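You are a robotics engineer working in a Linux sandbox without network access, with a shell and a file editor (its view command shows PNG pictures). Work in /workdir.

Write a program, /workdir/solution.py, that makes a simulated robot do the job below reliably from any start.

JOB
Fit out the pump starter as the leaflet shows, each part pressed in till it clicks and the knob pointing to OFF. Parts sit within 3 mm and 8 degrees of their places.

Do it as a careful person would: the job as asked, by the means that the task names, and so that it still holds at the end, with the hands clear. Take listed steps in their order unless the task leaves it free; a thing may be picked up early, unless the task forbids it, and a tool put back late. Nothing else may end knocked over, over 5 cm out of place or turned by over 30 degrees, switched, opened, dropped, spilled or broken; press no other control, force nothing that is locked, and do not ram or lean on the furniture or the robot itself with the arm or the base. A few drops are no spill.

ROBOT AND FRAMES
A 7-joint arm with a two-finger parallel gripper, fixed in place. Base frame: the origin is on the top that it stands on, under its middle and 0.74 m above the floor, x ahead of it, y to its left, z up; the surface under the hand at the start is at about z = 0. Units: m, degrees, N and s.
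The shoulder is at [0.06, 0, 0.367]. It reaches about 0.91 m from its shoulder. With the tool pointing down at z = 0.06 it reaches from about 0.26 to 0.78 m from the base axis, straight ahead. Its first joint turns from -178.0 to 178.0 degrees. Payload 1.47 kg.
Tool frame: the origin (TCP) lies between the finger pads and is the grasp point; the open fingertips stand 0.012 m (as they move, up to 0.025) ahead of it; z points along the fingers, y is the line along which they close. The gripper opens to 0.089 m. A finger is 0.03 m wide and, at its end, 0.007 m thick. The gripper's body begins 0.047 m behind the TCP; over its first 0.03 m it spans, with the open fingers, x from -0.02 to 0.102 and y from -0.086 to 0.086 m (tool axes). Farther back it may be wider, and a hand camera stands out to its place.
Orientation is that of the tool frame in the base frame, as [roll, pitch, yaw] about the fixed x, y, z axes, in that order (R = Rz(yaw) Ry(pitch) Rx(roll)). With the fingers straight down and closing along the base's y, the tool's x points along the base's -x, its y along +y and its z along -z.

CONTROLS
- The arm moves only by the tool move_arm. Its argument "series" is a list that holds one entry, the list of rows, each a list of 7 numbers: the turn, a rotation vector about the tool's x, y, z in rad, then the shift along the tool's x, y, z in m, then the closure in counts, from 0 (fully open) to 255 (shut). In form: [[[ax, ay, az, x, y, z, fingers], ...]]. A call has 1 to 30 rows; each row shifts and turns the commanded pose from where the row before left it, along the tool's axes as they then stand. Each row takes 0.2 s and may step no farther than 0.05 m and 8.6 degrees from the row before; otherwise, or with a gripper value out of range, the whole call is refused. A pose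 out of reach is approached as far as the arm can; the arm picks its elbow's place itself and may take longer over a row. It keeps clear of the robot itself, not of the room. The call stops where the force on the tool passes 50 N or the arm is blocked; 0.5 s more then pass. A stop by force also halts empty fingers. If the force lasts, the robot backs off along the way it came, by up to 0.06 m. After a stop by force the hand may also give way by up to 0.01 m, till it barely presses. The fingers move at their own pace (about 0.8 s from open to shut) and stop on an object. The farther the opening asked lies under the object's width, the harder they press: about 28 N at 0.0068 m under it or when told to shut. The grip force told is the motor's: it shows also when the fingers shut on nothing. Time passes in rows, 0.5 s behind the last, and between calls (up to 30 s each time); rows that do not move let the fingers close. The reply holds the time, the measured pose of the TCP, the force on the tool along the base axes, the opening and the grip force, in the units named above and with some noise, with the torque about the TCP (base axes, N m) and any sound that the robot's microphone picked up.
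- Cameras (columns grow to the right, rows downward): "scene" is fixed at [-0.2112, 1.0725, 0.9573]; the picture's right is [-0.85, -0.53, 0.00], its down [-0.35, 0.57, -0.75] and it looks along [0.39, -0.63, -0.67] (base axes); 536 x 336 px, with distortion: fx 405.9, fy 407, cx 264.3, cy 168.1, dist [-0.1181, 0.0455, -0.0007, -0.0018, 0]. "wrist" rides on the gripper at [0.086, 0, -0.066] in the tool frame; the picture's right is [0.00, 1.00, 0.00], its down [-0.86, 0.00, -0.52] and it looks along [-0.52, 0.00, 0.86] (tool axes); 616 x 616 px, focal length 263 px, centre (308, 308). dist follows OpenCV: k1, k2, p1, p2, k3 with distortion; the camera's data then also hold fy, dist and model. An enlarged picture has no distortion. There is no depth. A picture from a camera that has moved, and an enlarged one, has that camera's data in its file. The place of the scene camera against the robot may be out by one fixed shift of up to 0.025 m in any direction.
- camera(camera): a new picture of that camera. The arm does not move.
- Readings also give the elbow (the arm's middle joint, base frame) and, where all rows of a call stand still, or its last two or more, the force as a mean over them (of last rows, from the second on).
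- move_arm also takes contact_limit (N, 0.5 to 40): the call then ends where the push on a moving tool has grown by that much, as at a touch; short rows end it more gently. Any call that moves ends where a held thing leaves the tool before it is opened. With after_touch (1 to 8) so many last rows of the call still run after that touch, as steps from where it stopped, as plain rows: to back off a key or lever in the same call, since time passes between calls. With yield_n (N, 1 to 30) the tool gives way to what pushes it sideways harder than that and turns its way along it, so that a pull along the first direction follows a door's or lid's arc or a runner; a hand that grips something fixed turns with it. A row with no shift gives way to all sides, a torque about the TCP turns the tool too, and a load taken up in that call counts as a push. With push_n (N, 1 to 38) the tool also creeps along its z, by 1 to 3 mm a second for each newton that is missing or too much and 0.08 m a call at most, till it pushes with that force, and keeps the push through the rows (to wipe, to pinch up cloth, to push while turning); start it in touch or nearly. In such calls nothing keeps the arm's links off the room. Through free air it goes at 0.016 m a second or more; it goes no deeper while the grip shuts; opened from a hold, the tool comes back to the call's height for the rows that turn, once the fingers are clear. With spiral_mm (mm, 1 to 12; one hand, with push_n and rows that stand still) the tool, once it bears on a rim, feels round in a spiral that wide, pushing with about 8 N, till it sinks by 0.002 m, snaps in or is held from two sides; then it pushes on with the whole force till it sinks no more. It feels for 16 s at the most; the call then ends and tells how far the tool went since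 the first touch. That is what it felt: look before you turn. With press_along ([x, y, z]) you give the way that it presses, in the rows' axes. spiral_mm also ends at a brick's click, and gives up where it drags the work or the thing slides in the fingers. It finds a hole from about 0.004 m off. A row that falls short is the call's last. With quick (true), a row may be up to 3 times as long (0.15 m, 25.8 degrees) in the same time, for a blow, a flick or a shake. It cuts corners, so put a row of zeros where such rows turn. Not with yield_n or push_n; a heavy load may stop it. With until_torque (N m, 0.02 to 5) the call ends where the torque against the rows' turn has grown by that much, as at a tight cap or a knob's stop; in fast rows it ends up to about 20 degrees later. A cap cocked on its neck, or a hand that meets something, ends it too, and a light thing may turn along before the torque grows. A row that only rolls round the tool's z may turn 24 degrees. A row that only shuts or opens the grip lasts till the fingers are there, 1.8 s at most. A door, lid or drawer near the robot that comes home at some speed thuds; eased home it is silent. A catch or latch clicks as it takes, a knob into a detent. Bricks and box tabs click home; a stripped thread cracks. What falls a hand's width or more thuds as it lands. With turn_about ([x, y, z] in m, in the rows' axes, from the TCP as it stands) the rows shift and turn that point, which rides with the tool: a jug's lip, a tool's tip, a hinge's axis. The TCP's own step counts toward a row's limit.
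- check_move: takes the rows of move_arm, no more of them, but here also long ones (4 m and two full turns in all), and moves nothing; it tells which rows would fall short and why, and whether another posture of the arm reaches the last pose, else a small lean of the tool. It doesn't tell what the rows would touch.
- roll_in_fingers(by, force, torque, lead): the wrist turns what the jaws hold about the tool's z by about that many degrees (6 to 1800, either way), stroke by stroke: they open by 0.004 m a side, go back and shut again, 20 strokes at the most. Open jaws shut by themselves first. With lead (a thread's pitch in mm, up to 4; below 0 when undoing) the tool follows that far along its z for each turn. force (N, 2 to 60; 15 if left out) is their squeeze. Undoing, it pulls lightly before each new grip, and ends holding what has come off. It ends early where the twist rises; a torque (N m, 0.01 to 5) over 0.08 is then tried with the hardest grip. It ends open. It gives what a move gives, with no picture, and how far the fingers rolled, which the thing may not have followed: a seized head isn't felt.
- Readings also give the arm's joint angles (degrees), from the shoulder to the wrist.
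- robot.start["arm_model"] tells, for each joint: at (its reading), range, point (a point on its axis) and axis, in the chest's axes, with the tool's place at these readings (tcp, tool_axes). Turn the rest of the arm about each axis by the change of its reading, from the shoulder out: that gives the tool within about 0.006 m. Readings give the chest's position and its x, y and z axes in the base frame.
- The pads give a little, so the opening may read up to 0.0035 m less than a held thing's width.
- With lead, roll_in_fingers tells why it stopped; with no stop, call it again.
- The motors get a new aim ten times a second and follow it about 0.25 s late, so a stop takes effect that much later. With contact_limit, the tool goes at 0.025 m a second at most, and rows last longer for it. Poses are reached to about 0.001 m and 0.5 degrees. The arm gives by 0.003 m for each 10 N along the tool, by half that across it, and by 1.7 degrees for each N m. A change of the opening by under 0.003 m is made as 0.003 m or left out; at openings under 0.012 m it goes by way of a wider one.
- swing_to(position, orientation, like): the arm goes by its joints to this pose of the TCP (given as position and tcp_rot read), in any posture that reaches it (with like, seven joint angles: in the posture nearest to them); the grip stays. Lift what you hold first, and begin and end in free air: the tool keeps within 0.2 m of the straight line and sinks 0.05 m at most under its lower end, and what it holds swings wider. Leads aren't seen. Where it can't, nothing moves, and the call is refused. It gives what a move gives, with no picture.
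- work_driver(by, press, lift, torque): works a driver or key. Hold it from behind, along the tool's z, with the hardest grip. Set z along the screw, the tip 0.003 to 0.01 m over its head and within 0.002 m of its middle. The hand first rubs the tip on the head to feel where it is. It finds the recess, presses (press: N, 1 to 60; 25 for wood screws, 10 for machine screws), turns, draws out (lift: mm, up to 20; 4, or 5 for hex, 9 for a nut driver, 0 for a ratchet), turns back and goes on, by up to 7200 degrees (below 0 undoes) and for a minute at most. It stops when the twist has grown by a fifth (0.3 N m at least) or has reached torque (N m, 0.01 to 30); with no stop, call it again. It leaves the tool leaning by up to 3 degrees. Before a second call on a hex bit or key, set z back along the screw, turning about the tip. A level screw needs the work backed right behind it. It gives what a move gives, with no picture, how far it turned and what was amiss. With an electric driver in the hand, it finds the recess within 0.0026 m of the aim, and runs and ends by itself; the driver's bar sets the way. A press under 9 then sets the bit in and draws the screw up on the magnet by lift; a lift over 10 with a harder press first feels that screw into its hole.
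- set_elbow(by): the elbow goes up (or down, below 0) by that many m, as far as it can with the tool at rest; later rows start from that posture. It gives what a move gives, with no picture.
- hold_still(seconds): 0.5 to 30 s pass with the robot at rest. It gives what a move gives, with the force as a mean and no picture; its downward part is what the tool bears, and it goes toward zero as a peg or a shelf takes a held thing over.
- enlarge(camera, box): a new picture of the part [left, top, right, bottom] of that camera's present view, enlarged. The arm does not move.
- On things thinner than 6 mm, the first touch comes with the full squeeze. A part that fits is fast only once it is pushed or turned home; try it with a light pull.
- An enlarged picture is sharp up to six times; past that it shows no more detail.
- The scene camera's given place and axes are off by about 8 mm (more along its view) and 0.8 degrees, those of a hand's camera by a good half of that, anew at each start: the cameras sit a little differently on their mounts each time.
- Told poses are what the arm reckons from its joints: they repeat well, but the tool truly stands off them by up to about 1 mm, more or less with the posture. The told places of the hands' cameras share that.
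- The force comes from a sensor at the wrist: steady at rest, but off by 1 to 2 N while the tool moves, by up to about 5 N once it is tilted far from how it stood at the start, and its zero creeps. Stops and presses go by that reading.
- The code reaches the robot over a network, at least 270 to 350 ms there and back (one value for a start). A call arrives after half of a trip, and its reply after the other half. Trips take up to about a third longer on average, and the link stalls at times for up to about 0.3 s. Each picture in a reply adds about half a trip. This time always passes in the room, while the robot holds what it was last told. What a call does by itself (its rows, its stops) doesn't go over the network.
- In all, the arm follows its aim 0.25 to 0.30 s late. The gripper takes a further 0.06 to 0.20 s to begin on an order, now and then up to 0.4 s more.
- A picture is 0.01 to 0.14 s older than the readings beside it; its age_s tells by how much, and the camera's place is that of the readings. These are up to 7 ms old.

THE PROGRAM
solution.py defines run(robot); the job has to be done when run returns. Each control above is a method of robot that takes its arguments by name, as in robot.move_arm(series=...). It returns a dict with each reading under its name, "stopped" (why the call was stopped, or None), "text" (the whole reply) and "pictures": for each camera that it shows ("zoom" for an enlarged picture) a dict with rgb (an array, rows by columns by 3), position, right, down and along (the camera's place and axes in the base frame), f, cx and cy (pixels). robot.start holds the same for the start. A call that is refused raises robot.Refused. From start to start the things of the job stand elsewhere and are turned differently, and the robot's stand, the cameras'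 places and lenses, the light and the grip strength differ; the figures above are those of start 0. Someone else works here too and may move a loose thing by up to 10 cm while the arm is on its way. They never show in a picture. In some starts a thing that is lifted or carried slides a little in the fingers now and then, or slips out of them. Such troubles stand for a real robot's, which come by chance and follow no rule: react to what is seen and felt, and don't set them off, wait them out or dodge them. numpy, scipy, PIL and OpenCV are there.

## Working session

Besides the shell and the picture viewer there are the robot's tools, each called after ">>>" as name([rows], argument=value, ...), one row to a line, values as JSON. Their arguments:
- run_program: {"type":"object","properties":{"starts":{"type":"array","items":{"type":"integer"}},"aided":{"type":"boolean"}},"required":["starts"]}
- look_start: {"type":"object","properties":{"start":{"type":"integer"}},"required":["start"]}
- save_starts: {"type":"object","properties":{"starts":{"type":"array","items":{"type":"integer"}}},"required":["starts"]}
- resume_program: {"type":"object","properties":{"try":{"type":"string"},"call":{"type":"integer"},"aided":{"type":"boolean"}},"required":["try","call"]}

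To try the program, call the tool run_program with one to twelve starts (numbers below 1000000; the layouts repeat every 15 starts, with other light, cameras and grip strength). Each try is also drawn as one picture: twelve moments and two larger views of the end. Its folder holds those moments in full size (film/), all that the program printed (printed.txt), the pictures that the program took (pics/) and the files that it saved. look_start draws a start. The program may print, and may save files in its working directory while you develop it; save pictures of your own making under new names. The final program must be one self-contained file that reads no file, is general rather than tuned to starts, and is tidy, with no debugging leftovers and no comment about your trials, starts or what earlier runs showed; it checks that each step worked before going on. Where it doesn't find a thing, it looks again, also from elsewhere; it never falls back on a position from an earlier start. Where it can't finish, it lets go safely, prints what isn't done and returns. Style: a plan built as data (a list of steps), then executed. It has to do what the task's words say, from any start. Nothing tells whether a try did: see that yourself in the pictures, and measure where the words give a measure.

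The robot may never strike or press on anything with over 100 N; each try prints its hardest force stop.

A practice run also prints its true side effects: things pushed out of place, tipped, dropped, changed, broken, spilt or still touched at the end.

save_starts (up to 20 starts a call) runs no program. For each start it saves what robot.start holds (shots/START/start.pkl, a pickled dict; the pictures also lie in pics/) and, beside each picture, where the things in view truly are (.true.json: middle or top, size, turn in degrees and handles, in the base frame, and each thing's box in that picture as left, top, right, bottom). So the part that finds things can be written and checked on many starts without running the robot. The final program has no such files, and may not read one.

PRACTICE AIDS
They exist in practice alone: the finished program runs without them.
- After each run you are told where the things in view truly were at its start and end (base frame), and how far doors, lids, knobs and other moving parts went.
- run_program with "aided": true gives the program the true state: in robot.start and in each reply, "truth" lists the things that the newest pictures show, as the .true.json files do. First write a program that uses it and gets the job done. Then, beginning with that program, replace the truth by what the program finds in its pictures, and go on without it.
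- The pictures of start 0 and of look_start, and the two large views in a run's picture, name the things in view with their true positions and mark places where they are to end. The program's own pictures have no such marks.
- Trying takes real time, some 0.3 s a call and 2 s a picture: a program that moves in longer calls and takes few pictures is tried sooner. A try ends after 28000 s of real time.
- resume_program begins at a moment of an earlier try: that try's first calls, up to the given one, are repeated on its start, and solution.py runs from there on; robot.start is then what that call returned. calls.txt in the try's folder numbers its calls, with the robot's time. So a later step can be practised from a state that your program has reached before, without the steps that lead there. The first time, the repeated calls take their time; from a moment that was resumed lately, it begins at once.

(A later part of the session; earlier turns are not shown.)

```bash
cd /workdir; cat src/g_room.py
```

```text
# ---------------------------------------------------------------------------------------------
# Keeping clear of things
# ---------------------------------------------------------------------------------------------

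class Setback(Exception):
    """Something did not go as planned; the step may be tried again."""


class Chart:
    """Which cells of the bench were last seen bare, and which held something unknown."""
    CLUTTER_HEIGHT = 0.06

    def __init__(self):
        self.grid = Grid(4 * MM)
        self.bare, self.taken = np.zeros(self.grid.shape, bool), np.zeros(self.grid.shape, bool)
        self.to_clutter = np.ones(self.grid.shape)

    def update(self, view, bench, things):
        rgb = self.grid.rectify(view, 0, things)
        seen = ndimage.binary_erosion(rgb.any(2), iterations=2)
        bare = paint_maps(rgb, bench)["bench"] > 0.25
        steep = np.linalg.norm(self.grid.xy - view.eye[:2], axis=2) < 0.7 * view.eye[2]
        taken = seen & ndimage.binary_opening(~bare, np.ones((2, 2))) & (steep | ~self.bare)
        self.bare, self.taken = (self.bare | seen & bare) & ~taken, (self.taken & ~(seen & bare)) | taken
        self.measure()

    def explain(self, shape, frame):
        """What was charted round a thing that is now known is that thing."""
        middle = carry(frame, shape.middle)
        self.taken &= np.linalg.norm(self.grid.xy - middle[:2], axis=2) > 1.6 * shape.radius
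        self.measure()

    def measure(self):
        if self.taken.any():
            self.to_clutter = ndimage.distance_transform_edt(~self.taken) * self.grid.pitch


class Room:
    """The bench, its clutter, and a box or a cylinder round each solid of the known things."""
    SIGHT = 0.16

    def __init__(self, things, chart):
        self.things, self.chart = things, chart

    def clearance(self, balls):
        """How far each ball (x, y, z, radius) keeps from everything."""
        centres = balls[..., :3].reshape(-1, 3)
        over = np.maximum(centres[:, 2] - Chart.CLUTTER_HEIGHT, 0)
        gap = np.minimum(centres[:, 2] + MM, np.hypot(self.chart.to_clutter[self.chart.grid.cells(centres)], over))
        for shape, frame in self.things:
            local = carry(inverse(frame), centres)
            near = np.flatnonzero(((local > shape.low - self.SIGHT) & (local < shape.high + self.SIGHT)).all(1))
            for solid in shape.solids if len(near) else ():
                low, high = solid.corners.min(0), solid.corners.max(0)
                out = np.abs(local[near] - (low + high) / 2) - (high - low) / 2
                rounding = (high - low)[0] / 2 * solid.turned
                side = np.hypot(*np.maximum(out[:, :2] + rounding, 0).T) - rounding
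                gap[near] = np.minimum(gap[near], np.hypot(np.maximum(side, 0), np.maximum(out[:, 2], 0)))
        return gap.reshape(balls.shape[:-1]) - balls[..., 3]


def placed(balls, tools):
    """Balls that ride with the tool, at each of these poses."""
    centres = balls[:, :3] @ tools[:, :3, :3].transpose(0, 2, 1) + tools[:, None, :3, 3]
    return np.concatenate([centres, np.broadcast_to(balls[:, 3:], (*centres.shape[:2], 1))], 2)


def load_balls(shape, frame):
    """Balls on the box round a thing that has this pose."""
    pitch = max(shape.radius / 4.5, 0.012)
    marks = [np.linspace(a, b, int((b - a) / pitch) + 2) for a, b in zip(shape.low + pitch / 4, shape.high - pitch / 4)]
    points = np.array([p for p in itertools.product(*marks) if any(v in (m[0], m[-1]) for v, m in zip(p, marks))])
    return np.c_[carry(frame, points), np.full(len(points), pitch / 3)]


@dataclass
class Reach:
    """A way of bringing the tool down to a pose, from a hover above it."""
    tool: np.ndarray
    hover: np.ndarray
    posture: np.ndarray
    opening: float
    cost: float


class Navigator:
    """Finds postures, approaches and routes in a room."""

    def __init__(self, chain, room):
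        self.chain, self.room = chain, room

    def strain(self, q):
        """A cost for postures near a joint's end or with the elbow swung aside."""
        spare = np.degrees(np.minimum(q - self.chain.low, self.chain.high - q))
        return (ramp(spare, 28, 0) ** 2).sum(1) + np.abs(q[:, 2])

    def reaches(self, tools, opening, rise, slack=2 * MM, loads=None, slants=(0, 0.5, 1)):
        """For each tool pose its best Reach, or None.

        The fingers may come within slack of things. loads are the balls of what is held at each pose.
        """
        tools = np.array(tools)
        best = [None] * len(tools)
        hand = hand_balls(opening)
        least = np.where(np.arange(len(hand)) < FINGER_BALLS, slack, 6 * MM)
        q, reached = np.zeros((len(tools), 7)), (self.room.clearance(placed(hand, tools)) > least).all(1)
        if reached.any():
            q[reached], reached[reached.copy()] = self.chain.solve(tools[reached])
        for slant in slants:
            todo = [k for k in np.flatnonzero(reached) if best[k] is None]
            if not todo:
                break
            ways = (1 - slant) * Z - slant * tools[todo, :3, 2]
            stages = np.repeat(tools[todo][None], 5, 0)
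            stages[..., :3, 3] += np.multiply.outer([0, 0.15, 0.4, 0.7, 1], ways * rise / ways[:, 2:].clip(0.6))
            q_hover, ok = self.chain.solve(stages[-1], q[todo], 16)
            spare = self.room.clearance(placed(hand, stages.reshape(-1, 4, 4))).reshape(5, len(todo), -1) - least
            if loads is not None:
                lifts = np.pad(stages[..., :3, 3] - tools[todo, :3, 3], ((0, 0), (0, 0), (0, 1)))
                gaps = self.room.clearance(loads[todo] + lifts[:, :, None])
                ok &= (gaps[1:] >= np.minimum(gaps[0], 3 * MM) - 0.1 * MM).all((0, 2))
            arm = np.minimum(*[self.room.clearance(self.chain.arm_balls(p)).min(1) for p in (q[todo], q_hover)])
            ok &= (spare.min((0, 2)) > 0) & (arm > 0.01) & (np.abs(q_hover - q[todo]).max(1) < 0.7)
            cost = (0.5 * slant + (self.strain(q[todo]) + self.strain(q_hover)) / 2 + ramp(arm, 0.04, 0.01)
                    + ramp(spare[1:, :, :FINGER_BALLS].min((0, 2)), 4 * MM, 0) * 0.5
                    + ramp(spare[..., FINGER_BALLS:].min((0, 2)), 0.015, 0))
            for n in np.flatnonzero(ok):
                best[todo[n]] = Reach(tools[todo[n]], stages[-1, n], q_hover[n], opening, cost[n])
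        return best

    def clearance(self, q, balls):
        """The least gap of the hand, its load and the arm, for each posture."""
        hand = self.room.clearance(placed(balls, self.chain.forward(q)[0])).min(1)
        return np.minimum(hand, self.room.clearance(self.chain.arm_balls(q)).min(1))

    def detours(self, q):
        """Lists of postures that lead from this one up into free air, the shortest first."""
        tool = self.chain.forward(q[None])[0][0]
        inward = -unit((tool[:3, 3] - SHOULDER) * [1, 1, 0]) * (np.hypot(*(tool[:3, 3] - SHOULDER)[:2]) - 0.42)
        goals = [shifted(tool, z * Z + share * inward) for z, share in ((0.04, 0), (0.09, 0.15), (0.17, 0.4))]
        lifted = [p for p, ok in zip(*self.chain.solve(goals, q, 24)) if ok]
        tucked = np.r_[q[0] + q[2], np.radians([-10, 0, 110, 0, 80]), q[6]].clip(self.chain.low, self.chain.high)
        return [lifted[:k] for k in range(len(lifted) + 1)] + [[*lifted, tucked]]

    def route(self, start, goal, balls, margin=0.016):
        """Postures that lead to the goal, with each leg between them free."""
        ends = self.clearance(np.array([start, goal]), balls)
        legs = {}

        def spare(a, b):
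            key = a.tobytes() + b.tobytes()
            if key not in legs:
                q = np.linspace(a, b, int(np.abs(b - a).max() / 0.03) + 2)
                tools = self.chain.forward(np.vstack([start, goal, q]))[0][:, :3, 3]
                needs = [gap - 2 * MM + 0.1 * np.linalg.norm(tools[2:] - at, axis=1) for gap, at in zip(ends, tools)]
                legs[key] = (self.clearance(q, balls) - np.minimum(np.minimum(*needs), margin)).min()
            return legs[key]

        if spare(start, goal) > 0:
            return [goal]
        routes = [[start, *out, *back[::-1], goal] for out in self.detours(start) for back in self.detours(goal)]
        routes.sort(key=lambda r: np.abs(np.diff(r, axis=0)).max(1).sum() + 0.1 * len(r))
        for allowed in (0, -0.6 * margin):
            for route in routes:
                if all(spare(a, b) > allowed for a, b in zip(route, route[1:])):
                    return route[1:]
        raise Setback("there is no free way for the arm")

    def viewpoints(self, camera, target, distance, balls):
        """Free tool poses from which the hand camera sees the target: (pose, posture, cost)."""
        sight = turn(Y, -10) @ Z
        leans = (-35, -15, 10, 30, 50, 65)
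        rots = np.array([tool_axes(turn(Z, a) @ Y, lean) for a in range(0, 360, 20) for lean in leans])
        tools = np.array([pose(target - rot @ (distance * sight + camera[:3, 3]), rot) for rot in rots])
        q, ok = self.chain.solve(tools)
        ok &= self.clearance(q, balls) > 0.035
        cost = self.strain(q) + np.abs(np.resize(leans, len(q)) - 10) / 25
        return [(tools[k], q[k], cost[k]) for k in np.flatnonzero(ok)]


# ---------------------------------------------------------------------------------------------
# Choosing grips and moves
# ---------------------------------------------------------------------------------------------

@dataclass
class Grip:
    """A way of taking a part; hold is the part's pose in the tool's frame once the jaws are shut."""
    source: np.ndarray
    hold: np.ndarray
    width: float
    pick: Reach
    cost: float


@dataclass
class Move:
    """A grip, and the pose in which the part is to be left."""
    grip: Grip
    target: np.ndarray
    place: Reach
    cost: float
    to_seat: bool = False


def face_points(kind, axis):
    """Points on the plane midway between the two faces that the jaws bear on."""
    _, low, high = kind.grips[axis]
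    marks = [[0] if k == axis else np.linspace(-0.45, 0.45, 9) * (high - low)[k] for k in range(3)]
    return np.array(list(itertools.product(*marks))) + (low + high) / 2


def pad_cover(points, width):
    """The share of such points, given in the tool's frame, that the pads cover."""
    tip, x, z = tip_lead(width), points[..., 0], points[..., 2]
    depth = np.minimum(PAD_HALF - np.abs(x), np.minimum(tip - z, z - tip + PAD_LENGTH))
    return ramp(depth, 0, 4 * MM).mean(-1) * (depth.max(-1) > 3 * MM)


def best_hold(kind, axis, rot, floors):
    """Where the pads bear best on a part when the tool is turned by rot in the part's frame.

    floors are (direction, height) pairs that the fingertips must stay above. Gives the part's
    pose in the tool's frame and the share of the part's face that is covered.
    """
    width, face = kind.grips[axis][0], face_points(kind, axis)
    tip, middle = tip_lead(width), face.mean(0)
    places = np.array(list(itertools.product(np.arange(-16, 17), [0], np.arange(-10, 44, 0.5)))) * MM
    ok = places[:, 2] + ((kind.shape.corners - middle) @ rot)[:, 2].min() > -0.036
    for (up, height), side in itertools.product(floors, (-PAD_HALF, PAD_HALF)):
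        ok &= (middle + ([side, 0, tip] - places) @ rot.T) @ up >= height
    if not ok.any():
        return np.eye(4), 0.0
    places = places[ok]
    cover = pad_cover(places[:, None] + (face - middle) @ rot, width)
    k = (cover - 12 * np.abs(places[:, 0]) - 3 * np.abs(places[:, 2] - tip + 0.015) - (cover == 0)).argmax()
    return pose(places[k] - rot.T @ middle, rot.T), cover[k]


def nearest_axis(v):
    k = np.abs(v).argmax()
    return np.eye(3)[k] * np.sign(v[k])


TIP_FLOOR = 2.3 * MM


def bench_floor(kind, up, lift=0.0):
    return up, (kind.shape.corners @ up).min() + TIP_FLOOR + lift


def level_closings(kind, up):
    return [(axis, sign * np.eye(3)[axis]) for axis in kind.grips if abs(up[axis]) < 0.5 for sign in (1, -1)]


class Planner:
    """Chooses the next move for a part, in a room that holds everything else."""
    GAP, SEAT_GAP, RISE = 0.014, 0.008, 0.05
    SKEWS = ([(0, 0)], [(0, -15), (0, 15), (-12, 0), (12, 0)],  # degrees out of level, and round the upright
             [*itertools.product((-15, 15), (-15, 15)), (0, -28), (0, 28), (-24, 0), (24, 0)],
             [*itertools.product((-20, 20), (-28, 28)), (0, -38), (0, 38), (-40, 0), (40, 0)])

    def __init__(self, navigator, posture, kind, frame, seat):
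        self.navigator, self.posture, self.kind, self.frame, self.seat = navigator, posture, kind, frame, seat
        self.up = nearest_axis(frame[2, :3])
        self.upright = self.up @ kind.up > 0.5

    def next_move(self):
        """To the seat if it stands upright, else stand it up; failing that, to a roomier place."""
        move = self.seat_move() if self.upright else self.bench_move(self.tipping_grips())
        return move or self.move_aside()

    def move_aside(self):
        move = self.bench_move([(grip, self.up) for grip in self.loose_grips()], aside=True)
        if not move:
            raise Setback("there is no way to take it")
        return move

    def is_handy(self, frame):
        """Whether the part, left in that pose, could be taken a step further."""
        there = Planner(self.navigator, self.posture, self.kind, frame, self.seat)
        return bool(there.seat_move() if there.upright else there.tipping_grips())

    def picks(self, tools, width):
        loads = np.array([load_balls(self.kind.shape, self.frame)] * len(tools))
        found = self.navigator.reaches(tools, width + self.GAP, self.RISE, loads=loads)
        return found if any(found) else self.navigator.reaches(tools, width + self.SEAT_GAP, self.RISE, MM, loads)

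    def travel(self, pick, place):
        return 0.12 * np.abs(pick.posture - self.posture).max() + 0.2 * np.abs(place.posture - pick.posture).max()

    def seat_move(self):
        kind, moves = self.kind, []
        sources = [f for f in (self.frame @ pose(rot=a) for a in kind.alike) if f[2, :3] @ kind.up > 0.9]
        for leans in ((0,), (-12, 12), (-25, 25), (-38, 38)):
            for (axis, closing), lean, twist in itertools.product(level_closings(kind, kind.up), leans, kind.twists):
                width = kind.grips[axis][0]
                hold, cover = best_hold(kind, axis, tool_axes(closing, lean, kind.up), [(kind.up, kind.tips * MM)])
                hold = hold @ pose(rot=turn(kind.up, twist))
                place = self.navigator.reaches([self.seat @ inverse(hold)], width + self.SEAT_GAP,
                                               (kind.travel + kind.headroom) * MM, 0.2 * MM, slants=(0,))[0]
                if not place or not cover:
                    continue
                for source, pick in zip(sources, self.picks([s @ inverse(hold) for s in sources], width)):
                    if pick:
                        grip = Grip(source, hold, width, pick, pick.cost + kind.dislike(closing) + abs(twist) / 100)
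                        moves.append(Move(grip, self.seat, place, grip.cost + place.cost + self.travel(pick, place), True))
            best = min(moves, key=lambda m: m.cost, default=None)
            if best and (best.cost < 2.5 or leans[0]):
                break
        return best

    def press_reach(self):
        """How to set the fingertips on the top of a part that stands in its socket."""
        kind, up = self.kind, self.kind.up
        top = up * (kind.shape.solids[0].corners @ up).max() if kind.straddle else up * (kind.shape.corners @ up).max()
        closings = [X, -X] if kind.straddle else [turn(up, a) @ X for a in range(0, 360, 30)]
        rots = [tool_axes(closing, 0, up) for closing in closings]
        tools = [self.seat @ pose(top - rot[:, 2] * tip_lead(kind.straddle), rot) for rot in rots]
        found = self.navigator.reaches(tools, kind.straddle, kind.travel * MM + 0.025, 0.2 * MM, slants=(0,))
        reach = min(filter(None, found), key=lambda r: r.cost + self.travel(r, r), default=None)
        if not reach:
            raise Setback("there is no room to press on it")
        return reach

    def tipping_grips(self):
        """Ways of taking the part so that a quarter turn of the hand raises its top: (grip, new upward axis)."""
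        kind, grips = self.kind, []
        for (axis, closing), tip in itertools.product(level_closings(kind, self.up), (-90, 90)):
            new_up, width = nearest_axis(turn(closing, -tip) @ self.up), kind.grips[axis][0]
            if (new_up - self.up) @ kind.up < 0.5:
                continue
            floors = [bench_floor(kind, self.up), bench_floor(kind, new_up)]
            holds = [best_hold(kind, axis, tool_axes(closing, lean, self.up), floors)
                     for lean in range(-45, 71, 5) if -45 <= lean + tip <= 70]
            picks = self.picks([self.frame @ inverse(hold) for hold, _ in holds], width)
            grips += [(Grip(self.frame, hold, width, pick, pick.cost + 0.5 * (1 - cover)), new_up)
                      for (hold, cover), pick in zip(holds, picks) if pick and cover]
        return grips

    def loose_grips(self):
        """Ways of taking the part just to carry it. Jaws that come askew turn it as they shut."""
        kind, grips, plain = self.kind, [], {}
        for (axis, closing), lean, lift in itertools.product(level_closings(kind, self.up), range(-45, 61, 15),
                                                             (0, 6 * MM)):
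            hold, cover = best_hold(kind, axis, tool_axes(closing, lean, self.up), [bench_floor(kind, self.up, lift)])
            across = hold[:3, :3] @ np.cross(self.up, closing)
            plain.setdefault(axis, []).extend(shifted(hold, across * s * MM) for s in (0, -9, 9) if cover)
        for skews in self.SKEWS:
            for axis, skew in itertools.product(plain, skews):
                grips += self.skewed_grips(axis, plain[axis], *skew)
            if min((grip.cost for grip in grips), default=np.inf) < 2.2:
                break
        return grips

    def skewed_grips(self, axis, holds, tilt, twist):
        face, width = face_points(self.kind, axis), self.kind.grips[axis][0]
        middle, across = face.mean(0), np.cross(self.up, np.eye(3)[axis])
        rot = turn(self.up, twist) @ turn(across, tilt)
        skew = pose(middle - rot @ middle, rot)
        span = np.ptp(carry(inverse(skew), face)[:, axis]) + width * rot[axis, axis] if tilt or twist else width
        span = max(min(span, width + 0.02), width)
        if span + self.SEAT_GAP > OPENINGS[-1] or not holds:
            return []
        tools = np.array([self.frame @ skew @ inverse(hold) for hold in holds])
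        tips = placed(hand_balls(span + self.GAP)[:FINGER_BALLS], tools)
        tools[:, 2, 3] += np.maximum(TIP_FLOOR - MM - (tips[..., 2] - tips[..., 3]).min(1), 0)
        shut = [inverse(tool) @ self.frame @ skew for tool in tools]
        shut = [shifted(hold, -Y * carry(hold, middle)[1]) for hold in shut]
        covers = [pad_cover(carry(hold, face), width) for hold in shut]
        return [Grip(self.frame, hold, width, pick, pick.cost + 1.5 * (1 - cover) + (abs(tilt) + abs(twist)) / 40
                     + angle_between(tool[:3, 2], -Z) / 60)
                for tool, hold, cover, pick in zip(tools, shut, covers, self.picks(tools, span)) if pick and cover > 0.2]

    def free_spots(self, elsewhere):
        """Bare places on the bench where the hand can come straight down, the handiest first."""
        room, shape = self.navigator.room, self.kind.shape
        grid, here = room.chart.grid, carry(self.frame, shape.middle)[:2]
        bare = room.chart.bare | (np.linalg.norm(grid.xy - here, axis=2) < 2.2 * shape.radius) & ~room.chart.taken
        spots, edge = grid.xy[::4, ::4], ndimage.distance_transform_edt(bare)[::4, ::4] * grid.pitch
        out, away = (np.linalg.norm(spots - at, axis=2) for at in (SHOULDER[:2], here))
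        good = (edge > shape.radius + 0.01) & (out > 0.26) & (out < 0.62) & (away >= 0.05 * elsewhere)
        spots, edge, away = spots[good], edge[good], away[good]
        headroom = room.clearance(np.pad(spots, ((0, 0), (0, 2)))[:, None] + [[0, 0, 0.1, 0], [0, 0, 0.2, 0]]).min(1)
        cost = (2 * away + np.linalg.norm(spots - self.seat[:2, 3], axis=1)
                + ramp(edge, shape.radius + 0.04, shape.radius) + ramp(headroom, 0.1, 0.085))
        chosen = []
        for k in np.argsort(cost):
            if len(chosen) < 12 and headroom[k] > 0.085 and all(np.linalg.norm(spots[k] - s) > 0.06 for s, _ in chosen):
                chosen.append((spots[k], cost[k]))
        return chosen

    def bench_move(self, grips, aside=False):
        """The best of these grips with a place on the bench. A part put aside has to be handy there."""
        shape, moves = self.kind.shape, []
        spots = self.free_spots(aside) if grips else []
        for grip, up in sorted(grips, key=lambda g: g[0].cost)[:8] if spots else ():
            if moves and grip.cost > min(m.cost for m in moves) - 0.5:
                break
            level = np.array([np.roll(up, 1), np.cross(up, np.roll(up, 1)), up])
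            options = [(resting(shape, turn(Z, a) @ level, spot), extra)
                       for spot, extra in spots for a in range(0, 360, 30)]
            places = self.navigator.reaches([target @ inverse(grip.hold) for target, _ in options],
                                            grip.width + self.GAP, self.RISE, slants=(0,))
            moves += [Move(grip, target, place, grip.cost + extra + place.cost + self.travel(grip.pick, place))
                      for (target, extra), place in zip(options, places) if place]
        moves.sort(key=lambda m: m.cost)
        handy = (m for m in moves[:60:3] if not aside or self.is_handy(m.target))
        return next(handy, moves[0] if moves else None)
```

```bash
cd /workdir; cat src/i_scout.py src/j_job.py
```

```text
# ---------------------------------------------------------------------------------------------
# Looking round the bench
# ---------------------------------------------------------------------------------------------

ROUGHLY_LEVEL = spread([15, 15, 8], [1.5, 1.5, 5])
SCREWED_DOWN = spread([15, 15, 0.02], [0.02, 0.02, 3])


def solve_mount(views, frames):
    """The camera's correction and the one pose of a thing that best explain where each view saw it."""
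    marks = rectangle((0.2, 0.14), 0)
    sightings = [inverse(view.frame) @ frame for view, frame in zip(views, frames)]

    def misses(x):
        mount, common = pose(x[:3], turn_by(x[3:6])), carry(nudged(frames[0], x[6:]), marks)
        seen = [carry(view.told @ mount @ s, marks) - common for view, s in zip(views, sightings)]
        return np.r_[np.ravel(seen), 0.05 * x[:3], common[:, 2]] / MM

    x = optimize.least_squares(misses, np.zeros(12), loss="soft_l1", x_scale=0.01).x
    return x[:6], nudged(frames[0], x[6:])


class Scout:
    """Knows where things are, and looks for them."""

    def __init__(self, robot):
        self.hand, self.chart, self.parts = Hand(robot), Chart(), leaflet_parts()
        self.starter = self.leaflet = self.bench = self.last_seen = None
        self.load = np.zeros((0, 4))
        self.first_pictures = robot.start["pictures"]

    def things(self, but=None):
        known = [(STAND, np.eye(4))]
        if self.starter is not None:
            known += [(STARTER, self.starter), *backdrop(self.leaflet)]
        return known + [(p.kind.shape, p.frame) for p in self.parts if p.frame is not None and p is not but]

    def navigator(self, but=None):
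        return Navigator(self.hand.chain, Room(self.things(but), self.chart))

    def balls(self):
        return np.vstack([hand_balls(self.hand.opening), self.load])

    def go(self, posture, but=None):
        for waypoint in self.navigator(but).route(self.hand.posture, posture, self.balls()):
            self.hand.swing(waypoint)

    def viewpoints(self, target, distance):
        """Postures to look at a place from, the handiest first."""
        found = self.navigator().viewpoints(self.hand.camera, target, distance, self.balls())
        return sorted(found, key=lambda v: v[2] + 0.3 * np.abs(v[1] - self.hand.posture).max())

    def go_and_face(self, target, distance):
        found = self.viewpoints(target, distance)
        if found:
            self.go(found[0][1])
        return bool(found)

    def spot_starter_in(self, view):
        bench = bench_colour(view.rgb, self.bench)
        score, frame = spot_starter(view, bench) if bench is not None else (0, None)
        if score > 0.6:
            self.starter, self.leaflet = frame, spot_leaflet(view, bench, frame)[1]
        return score > 0.6

    def sweep(self):
        """Views from the fixed camera and from a hand that is held high and close in."""
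        yield View(self.first_pictures["scene"])
        yield self.hand.look()
        for swing in sorted(range(-90, 91, 45), key=lambda a: abs(math.radians(a) - self.hand.posture[0])):
            tucked = np.radians([swing, -35, 0, 125, 0, 60, 0])
            self.hand.swing(np.r_[self.hand.posture[0], tucked[1:]])
            self.hand.swing(tucked)
            yield self.hand.look()
            yield View(self.hand.robot.camera(camera="scene")["pictures"]["scene"])

    def find_starter(self):
        for view in self.sweep():
            if self.spot_starter_in(view) and self.go_and_face(self.starter[:3, 3], 0.38):
                above = self.hand.look()
                behind = inverse(self.starter) @ self.leaflet
                if self.spot_starter_in(above):
                    self.leaflet = self.starter @ behind
                    self.bench = bench_colour(above.rgb)
                    return
        raise Setback("the starter is not to be seen")

    def fit_starter(self, view):
        rough = spot_starter(view, bench_colour(view.rgb, self.bench))[1]
        fits = [fit_edges(STARTER, shifted(rough, z * Z), [view], ROUGHLY_LEVEL, (7, 4, 2, 1, 0.7))
                for z in (-0.007, 0, 0.007)]
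        return max(fits, key=lambda fit: fit.agreement)

    def calibration_postures(self, count):
        """Postures whose views of the starter tell most about the camera's place on the hand."""
        corners = carry(self.starter, rectangle((0.24, 0.15), 0))
        aims = carry(self.starter, [(0, 0, 0), (-0.16, 0, 0), (0.16, 0, 0), (0, -0.14, 0), (0, 0.1, 0)])
        options = []
        for tool, posture, cost in itertools.chain(*[self.viewpoints(aim, 0.26) for aim in aims]):
            lens = self.hand.lens_at(tool)
            pixels = lens.project(corners)
            if cost < 1.2 and lens.holds(pixels, 5).all() and pixels[:, 1].max() < 0.63 * lens.size[1]:
                slopes = np.zeros((6, 9))
                slopes[:3, :3] = slopes[3:, 3:6] = lens.frame[:3, :3]
                slopes[:3, 3:6] = np.cross(lens.frame[:3, :3].T, self.starter[:3, 3] - lens.eye).T
                slopes[[0, 1, 5], [6, 7, 8]] = 1
                slopes /= spread(0.4, [0.5, 0.5, 0.1])[:, None]
                options.append((posture, cost, slopes.T @ slopes))
        known, chosen = np.diag(1 / np.r_[spread(6, 0.6), 0.02, 0.02, 0.1] ** 2), []
        while options and len(chosen) < count:
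            best = options.pop(int(np.argmax([np.linalg.slogdet(known + gain)[1] - 0.5 * cost - 0.1 * abs(q[6])
                                              for q, cost, gain in options])))
            known = known + best[2]
            chosen.append(best[0])
        return sorted(chosen, key=lambda q: q[6] * -np.sign(self.hand.posture[6]))

    def calibrate(self):
        """Find where the camera truly sits on the hand, and the starter, from views all round it."""
        tools, views, frames = [], [], []
        for posture in self.calibration_postures(8):
            self.go(posture)
            self.hand.call("hold_still", seconds=0.5)
            view = self.hand.look(self.starter[:3, 3], 0.17)
            fit = self.fit_starter(view)
            if fit.agreement > 0.5:
                tools.append(self.hand.tool)
                views.append(view)
                frames.append(fit.frame)
        if len(views) < 4:
            raise Setback("the starter does not show clearly enough")
        self.hand.reconcile(tools, views)
        mount, starter = solve_mount(views, frames)
        for view in views:
            view.remount(mount)
        level = pose([*starter[:2, 3], 0], turn(Z, heading(starter[:3, 0])))
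        fit = fit_edges(STARTER, starter, views, SCREWED_DOWN, (2, 1.2, 0.7), level, mount=mount)
        if fit.agreement < 0.5:
            raise Setback("the views of the starter do not agree")
        self.leaflet = fit.frame @ inverse(self.starter) @ self.leaflet
        self.starter, self.hand.mount = fit.frame, fit.mount

    def find_leaflet(self):
        for _ in range(3):
            self.go_and_face(self.leaflet[:3, 3] - 0.05 * self.leaflet[:3, 1], 0.38)
            view, before = self.hand.look(), self.leaflet
            score, self.leaflet = spot_leaflet(view, bench_colour(view.rgb, self.bench), self.starter)
            if score > 0.85 and gap_between(before, self.leaflet)[0] < 0.05:
                return

    def chart_view(self):
        view = self.hand.look()
        self.bench = bench_colour(view.rgb, self.bench)
        self.chart.update(view, self.bench, self.things())
        return view

    def examine(self, part, place):
        """Look closely at a place; the part's pose if it rests there."""
        kind = part.kind
        view = self.hand.look(place, kind.shape.radius + 0.035)
        view.screens += [(shape, frame) for shape, frame in self.things(part) if shape is not COVER]
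        fit, share = find_part(kind, view, place, self.bench)
        if fit and fit.agreement > 0.55 and fit.seen > 0.7 and share > (0 if kind is FUSE_KIND else 0.15):
            return fit.frame

    def examine_cover(self, rough, view=None):
        view = view or self.hand.look(carry(rough, COVER.middle), 0.17)
        fits = [fit_edges(COVER, rough @ pose(rot=half), [view], spread([15, 15, 0.7], [0.3, 0.3, 6]), (8, 4, 2, 1))
                for half in HALF_TURNS]
        fit = max(fits, key=lambda f: f.agreement)
        if fit.agreement > 0.55 and fit.seen > 0.6:
            return fit.frame

    def scan(self):
        """Look closely at whatever in the present view could be a part that is missing."""
        view, grid = self.chart_view(), Grid(1.5 * MM)
        missing = sorted((p for p in self.parts if p.frame is None), key=lambda p: p.kind is not COVER_KIND)
        maps = None
        for part in missing:
            if part.kind is COVER_KIND:
                score, rough = spot_cover(view, self.bench, self.things())
                part.frame = self.examine_cover(rough) if score > 0.55 else None
            else:
                maps = maps or paint_maps(grid.rectify(view, 0.015, self.things()), self.bench)
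                known = [(carry(p.frame, p.kind.shape.middle), p.kind.shape.radius) for p in self.parts
                         if p.frame is not None and p.kind is not COVER_KIND]
                places = [place for place in patches_of(part.kind, maps, grid)
                          if all(np.linalg.norm((place - at)[:2]) > 0.8 * radius for at, radius in known)
                          and np.linalg.norm(place[:2] - view.eye[:2]) < 1.1 * view.eye[2]]
                part.frame = next((f for f in (self.examine(part, p) for p in places[:4]) if f is not None), None)
            if part.frame is not None:
                self.chart.explain(part.kind.shape, part.frame)

    def search(self, wanted, near):
        """Go over the bench, beginning near a place, till the wanted parts are found."""
        lattice = [(x, y, 0) for x in np.arange(-0.5, 0.51, 0.25) for y in (-0.3, -0.1, 0.1)]
        stations = [s for s in carry(self.starter, lattice) if 0.2 < np.linalg.norm((s - SHOULDER)[:2]) < 0.9]
        for station in [near, *sorted(stations, key=lambda s: np.linalg.norm(s - near))]:
            if all(part.frame is not None for part in wanted):
                return
            if self.go_and_face(station, 0.36):
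                self.scan()

    def survey(self):
        self.last_seen = self.starter[:3, 3]
        self.search(self.parts, self.starter[:3, 3])


# ---------------------------------------------------------------------------------------------
# The job
# ---------------------------------------------------------------------------------------------

UNMOVED = spread(0.05, 0.05)
JUST_GRIPPED = spread([2, 2, 0.4], [0.5, 0.5, 5])
IN_FINGERS = spread([3, 0.3, 3], [0.5, 8, 0.5])  # along the tool's axes
SLIGHTLY = spread([1, 1, 0.5], [0.15, 0.15, 0.3])
IN_SOCKET = spread([0.5, 0.5, 3], [2, 2, 2])
RIM_FORCE, FULL_FORCE = 9.0, 46.0


class Fitter(Scout):
    """Takes the parts to their seats."""

    def __init__(self, robot):
        super().__init__(robot)
        self.held = self.grip = None

    def planner(self, part, frame=None):
        return Planner(self.navigator(part), self.hand.posture, part.kind, part.frame if frame is None else frame,
                       self.starter @ part.seat)

    def view_of(self, part, frame):
        shape = part.kind.shape
        screens = [thing for thing in self.things(part) if thing[0] is not COVER]
        return self.hand.look(carry(frame, shape.middle), shape.radius + 0.02, screens)

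    def confirm(self, part, expected):
        """The part's pose from the present view; it has to rest about where it is expected."""
        fit = fit_edges(part.kind.shape, expected, [self.view_of(part, expected)], ON_BENCH, (4, 2, 1, 0.6))
        if fit.agreement < 0.55 or fit.seen < 0.3:
            self.lose(part)
            raise Setback("it is not where it was")
        part.frame = fit.frame
        return fit.frame

    def lose(self, part):
        self.last_seen, part.frame, part.in_socket = carry(part.frame, part.kind.shape.middle), None, False

    def keep_hold(self, hold):
        self.grip.hold, self.load = hold, load_balls(self.held.kind.shape, hold)

    def first_hold(self, part, source):
        """The part's pose in the fingers that have just shut on it, while the bench still bears it."""
        view = self.view_of(part, source)
        shut = view.tool @ self.grip.hold
        if gap_between(source, shut)[1] < 3:
            guesses, leeway = [shifted(shut, (source - shut)[2, 3] * Z)], JUST_GRIPPED
        else:
            guesses, leeway = [nudged(source, step_between(source, shut) * k / 3) for k in range(4)], spread(3, 6)
        fits = [fit_edges(part.kind.shape, guess, [view], leeway, (3, 1.5, 0.7)) for guess in guesses]
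        fit = max(fits, key=lambda f: f.agreement)
        if fit.agreement > 0.45:
            self.keep_hold(inverse(view.tool) @ fit.frame)

    def check_hold(self):
        """See that the part is still in the fingers, and follow it if it has slid."""
        hand, part = self.hand, self.held
        if hand.opening < self.grip.width - 5 * MM:
            raise Setback("it has slipped out of the fingers")
        view, shape = self.view_of(part, hand.tool @ self.grip.hold), part.kind.shape
        expected, axes = view.tool @ self.grip.hold, view.tool[:3, :3]
        stay = fit_edges(shape, expected, [view], UNMOVED, (0.7,))
        if stay.agreement > 0.85:
            return
        pivots = [view.tool @ pose(rot=turn(Y, a)) @ self.grip.hold for a in (0, -8, 8)]
        fits = [fit_edges(shape, raised(guess, -drop * MM), [view], IN_FINGERS, (3, 1.5, 0.7), axes=axes)
                for guess in pivots for drop in (0, 4, 8)]
        fit = max(fits, key=lambda f: f.agreement - 10 * gap_between(expected, f.frame)[0])
        if fit.agreement > max(stay.agreement + 0.15, 0.5):
            self.keep_hold(inverse(view.tool) @ fit.frame)
        elif stay.agreement < 0.3:
            raise Setback("it has shifted in the fingers")

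    def take(self, part, grip):
        hand = self.hand
        hand.set_fingers(grip.pick.opening)
        self.go(grip.pick.posture)
        source = self.confirm(part, grip.source)
        far, angle = gap_between(source, grip.source)
        if far > 5 * MM or angle > 8:
            raise Setback("it lies a little differently")
        grasp = source @ inverse(grip.source) @ grip.pick.tool
        hover = shifted(grasp, (grip.pick.hover - grip.pick.tool)[:3, 3])
        hand.glide(hover)
        if not hand.glide(grasp, 0.005, contact_limit=8):
            hand.glide(hover)
            raise Setback("the fingers met something")
        hand.set_fingers(0)
        skew = math.radians(gap_between(grasp @ grip.hold, source)[1])
        if not -4 * MM < hand.opening - grip.width < 2 * MM + 0.03 * math.sin(skew):
            hand.set_fingers(grip.pick.opening)
            hand.glide(hover)
            self.lose(part)
            raise Setback("the fingers did not close on it")
        self.held, self.grip = part, copy.copy(grip)
        self.keep_hold(grip.hold)
        self.first_hold(part, source)
        part.frame = None
        if not hand.glide(hover, 0.01):
            raise Setback("it did not come up freely")

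    def let_go(self, frame, place):
        """Open the fingers on a part that is left in this pose, and rise from it."""
        hand, self.held.frame = self.hand, frame
        self.held, self.load = None, np.zeros((0, 4))
        hand.set_fingers(place.opening)
        hand.glide(shifted(hand.aim, (place.hover - place.tool)[:3, 3]), 0.01)

    def put_down(self, move):
        hand, part = self.hand, self.held
        for _ in range(3):
            self.go(move.place.posture)
            self.check_hold()
            down = move.target @ inverse(self.grip.hold)
            if gap_between(down, move.place.tool)[1] < 5:
                break
            move = self.move_from_hand(move.target) or move
        hand.glide(raised(down, 0.03))
        if hand.glide(raised(down, 0.004), 0.005, contact_limit=8):
            hand.glide(raised(down, -0.003), 0.6 * MM, contact_limit=3)
        self.let_go(move.target, move.place)

    def move_from_hand(self, like):
        """A place on the bench for the held part, where it lies as it does in that pose."""
        planner, here = self.planner(self.held, like), self.hand
        self.grip.pick = Reach(here.tool, here.tool, here.posture, here.opening, 0)
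        return planner.bench_move([(self.grip, planner.up)])

    def socket_of(self, part):
        """The part's seat, as the camera sees the starter from here."""
        hand, seat = self.hand, self.starter @ part.seat
        screens = [(p.kind.shape, p.frame) for p in self.parts if p.frame is not None and p.kind is not COVER_KIND]
        if part.kind is not COVER_KIND:
            screens.append((part.kind.shape, hand.tool @ self.grip.hold))
        view = hand.look(seat[:3, 3], 0.2 if part.kind is COVER_KIND else 0.11, screens)
        fit = fit_edges(STARTER, self.starter, [view], SLIGHTLY, (1.5, 0.8, 0.5))
        return fit.frame @ part.seat if fit.agreement > 0.6 else seat

    def press(self, home, rim):
        """Push straight down till it clicks, and tell whether it did.

        Gives up at the full force, or at a light one while the tool is still above the height rim.
        """
        hand = self.hand
        rest, clicks = hand.force, hand.clicks
        for _ in range(60):
            force, left = hand.force - rest, (hand.tool - home)[2, 3]
            spare = (RIM_FORCE if left > rim else FULL_FORCE) - np.linalg.norm(force)
            if hand.clicks > clicks or spare < 1.5 or left < -3.5 * MM:
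                break
            if not hand.push(np.clip(spare / 3.2, 0.5, 2.5) * MM, force):
                break
        hand.relax()
        return hand.clicks > clicks

    def feel_for_socket(self):
        hand = self.hand
        hand.run_rows([np.zeros(6)] * 5, push_n=10, spiral_mm=3, press_along=(-hand.tool[2, :3]).tolist())
        hand.aim = raised(hand.tool, -0.45 * MM * max(hand.force[2], 0))
        hand.relax()

    def insert(self, move):
        hand, part = self.hand, self.held
        travel = part.kind.travel * MM
        rim, clicks = travel - 2.5 * MM, hand.clicks
        self.go(move.place.posture)
        self.check_hold()
        seat = self.starter @ part.seat
        if gap_between(seat @ inverse(self.grip.hold), move.place.tool)[1] > 10:
            raise Setback("it has turned too far in the fingers")
        hand.glide(raised(seat @ inverse(self.grip.hold), (move.place.hover - move.place.tool)[2, 3]))
        for attempt in range(3):
            if not hand.glide(raised(seat @ inverse(self.grip.hold), travel + 5 * MM), 0.005, contact_limit=8):
                break
            self.check_hold()
            seat = self.socket_of(part)
            home = seat @ inverse(self.grip.hold)
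            hand.settle(raised(home, travel + 2.5 * MM))
            self.press(home, rim)
            if attempt and (hand.tool - home)[2, 3] > rim:
                self.feel_for_socket()
                self.press(home, rim)
            if hand.clicks > clicks or (hand.tool - home)[2, 3] < rim + 4 * MM * (part.kind is FUSE_KIND):
                part.in_socket, part.clicked = True, hand.clicks > clicks
                return self.let_go(hand.tool @ self.grip.hold, move.place)
        hand.glide(raised(hand.tool, part.kind.headroom * MM))
        raise Setback("it does not find its socket")

    def press_in(self, part):
        """Press with the fingertips on a part that stands in its socket."""
        hand, reach = self.hand, self.planner(part).press_reach()
        hand.set_fingers(reach.opening)
        self.go(reach.posture)
        hand.glide(reach.hover)
        hand.settle(raised(reach.tool, (part.kind.travel + 4) * MM))
        part.clicked |= self.press(reach.tool, (part.kind.travel + 1) * MM)
        part.frame = raised(self.starter @ part.seat, (hand.tool - reach.tool)[2, 3])
        hand.glide(reach.hover, 0.01)
        hand.set_fingers(0.06)

    def inspect(self, part):
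        """See how a part stands in its socket; it is fitted once it has clicked and is seen at its seat."""
        seat, shape = self.starter @ part.seat, part.kind.shape
        view = self.view_of(part, seat)
        fits = [fit_edges(shape, raised(seat, z * MM), [view], IN_SOCKET, (2, 1, 0.6))
                for z in np.arange(0, part.kind.travel + 3, 3)]
        fit = max(fits, key=lambda f: f.agreement)
        far, angle = gap_between(seat, fit.frame)
        part.fitted = part.clicked and far < 2.5 * MM and angle < 6
        if part.fitted:
            part.frame = seat
        return fit

    def advance(self, part):
        """Take the part one move nearer to being fitted."""
        if part.frame is None:
            self.search([part], self.last_seen)
        if part.frame is None:
            raise Setback("it is not to be found")
        if part.in_socket:
            self.press_in(part)
        else:
            move = self.planner(part).next_move()
            self.take(part, move.grip)
            self.insert(move) if move.to_seat else self.put_down(move)
        if part.in_socket:
            self.inspect(part)

    def recover(self):
        """After a setback: set down what is still held, and note what was lost."""
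        hand, part = self.hand, self.held
        if part is None:
            return
        part_pose = hand.tool @ self.grip.hold
        if hand.opening < self.grip.width - 5 * MM:
            part.frame, self.held, self.load = part_pose, None, np.zeros((0, 4))
            self.lose(part)
        else:
            self.put_down(self.move_from_hand(part_pose))
```

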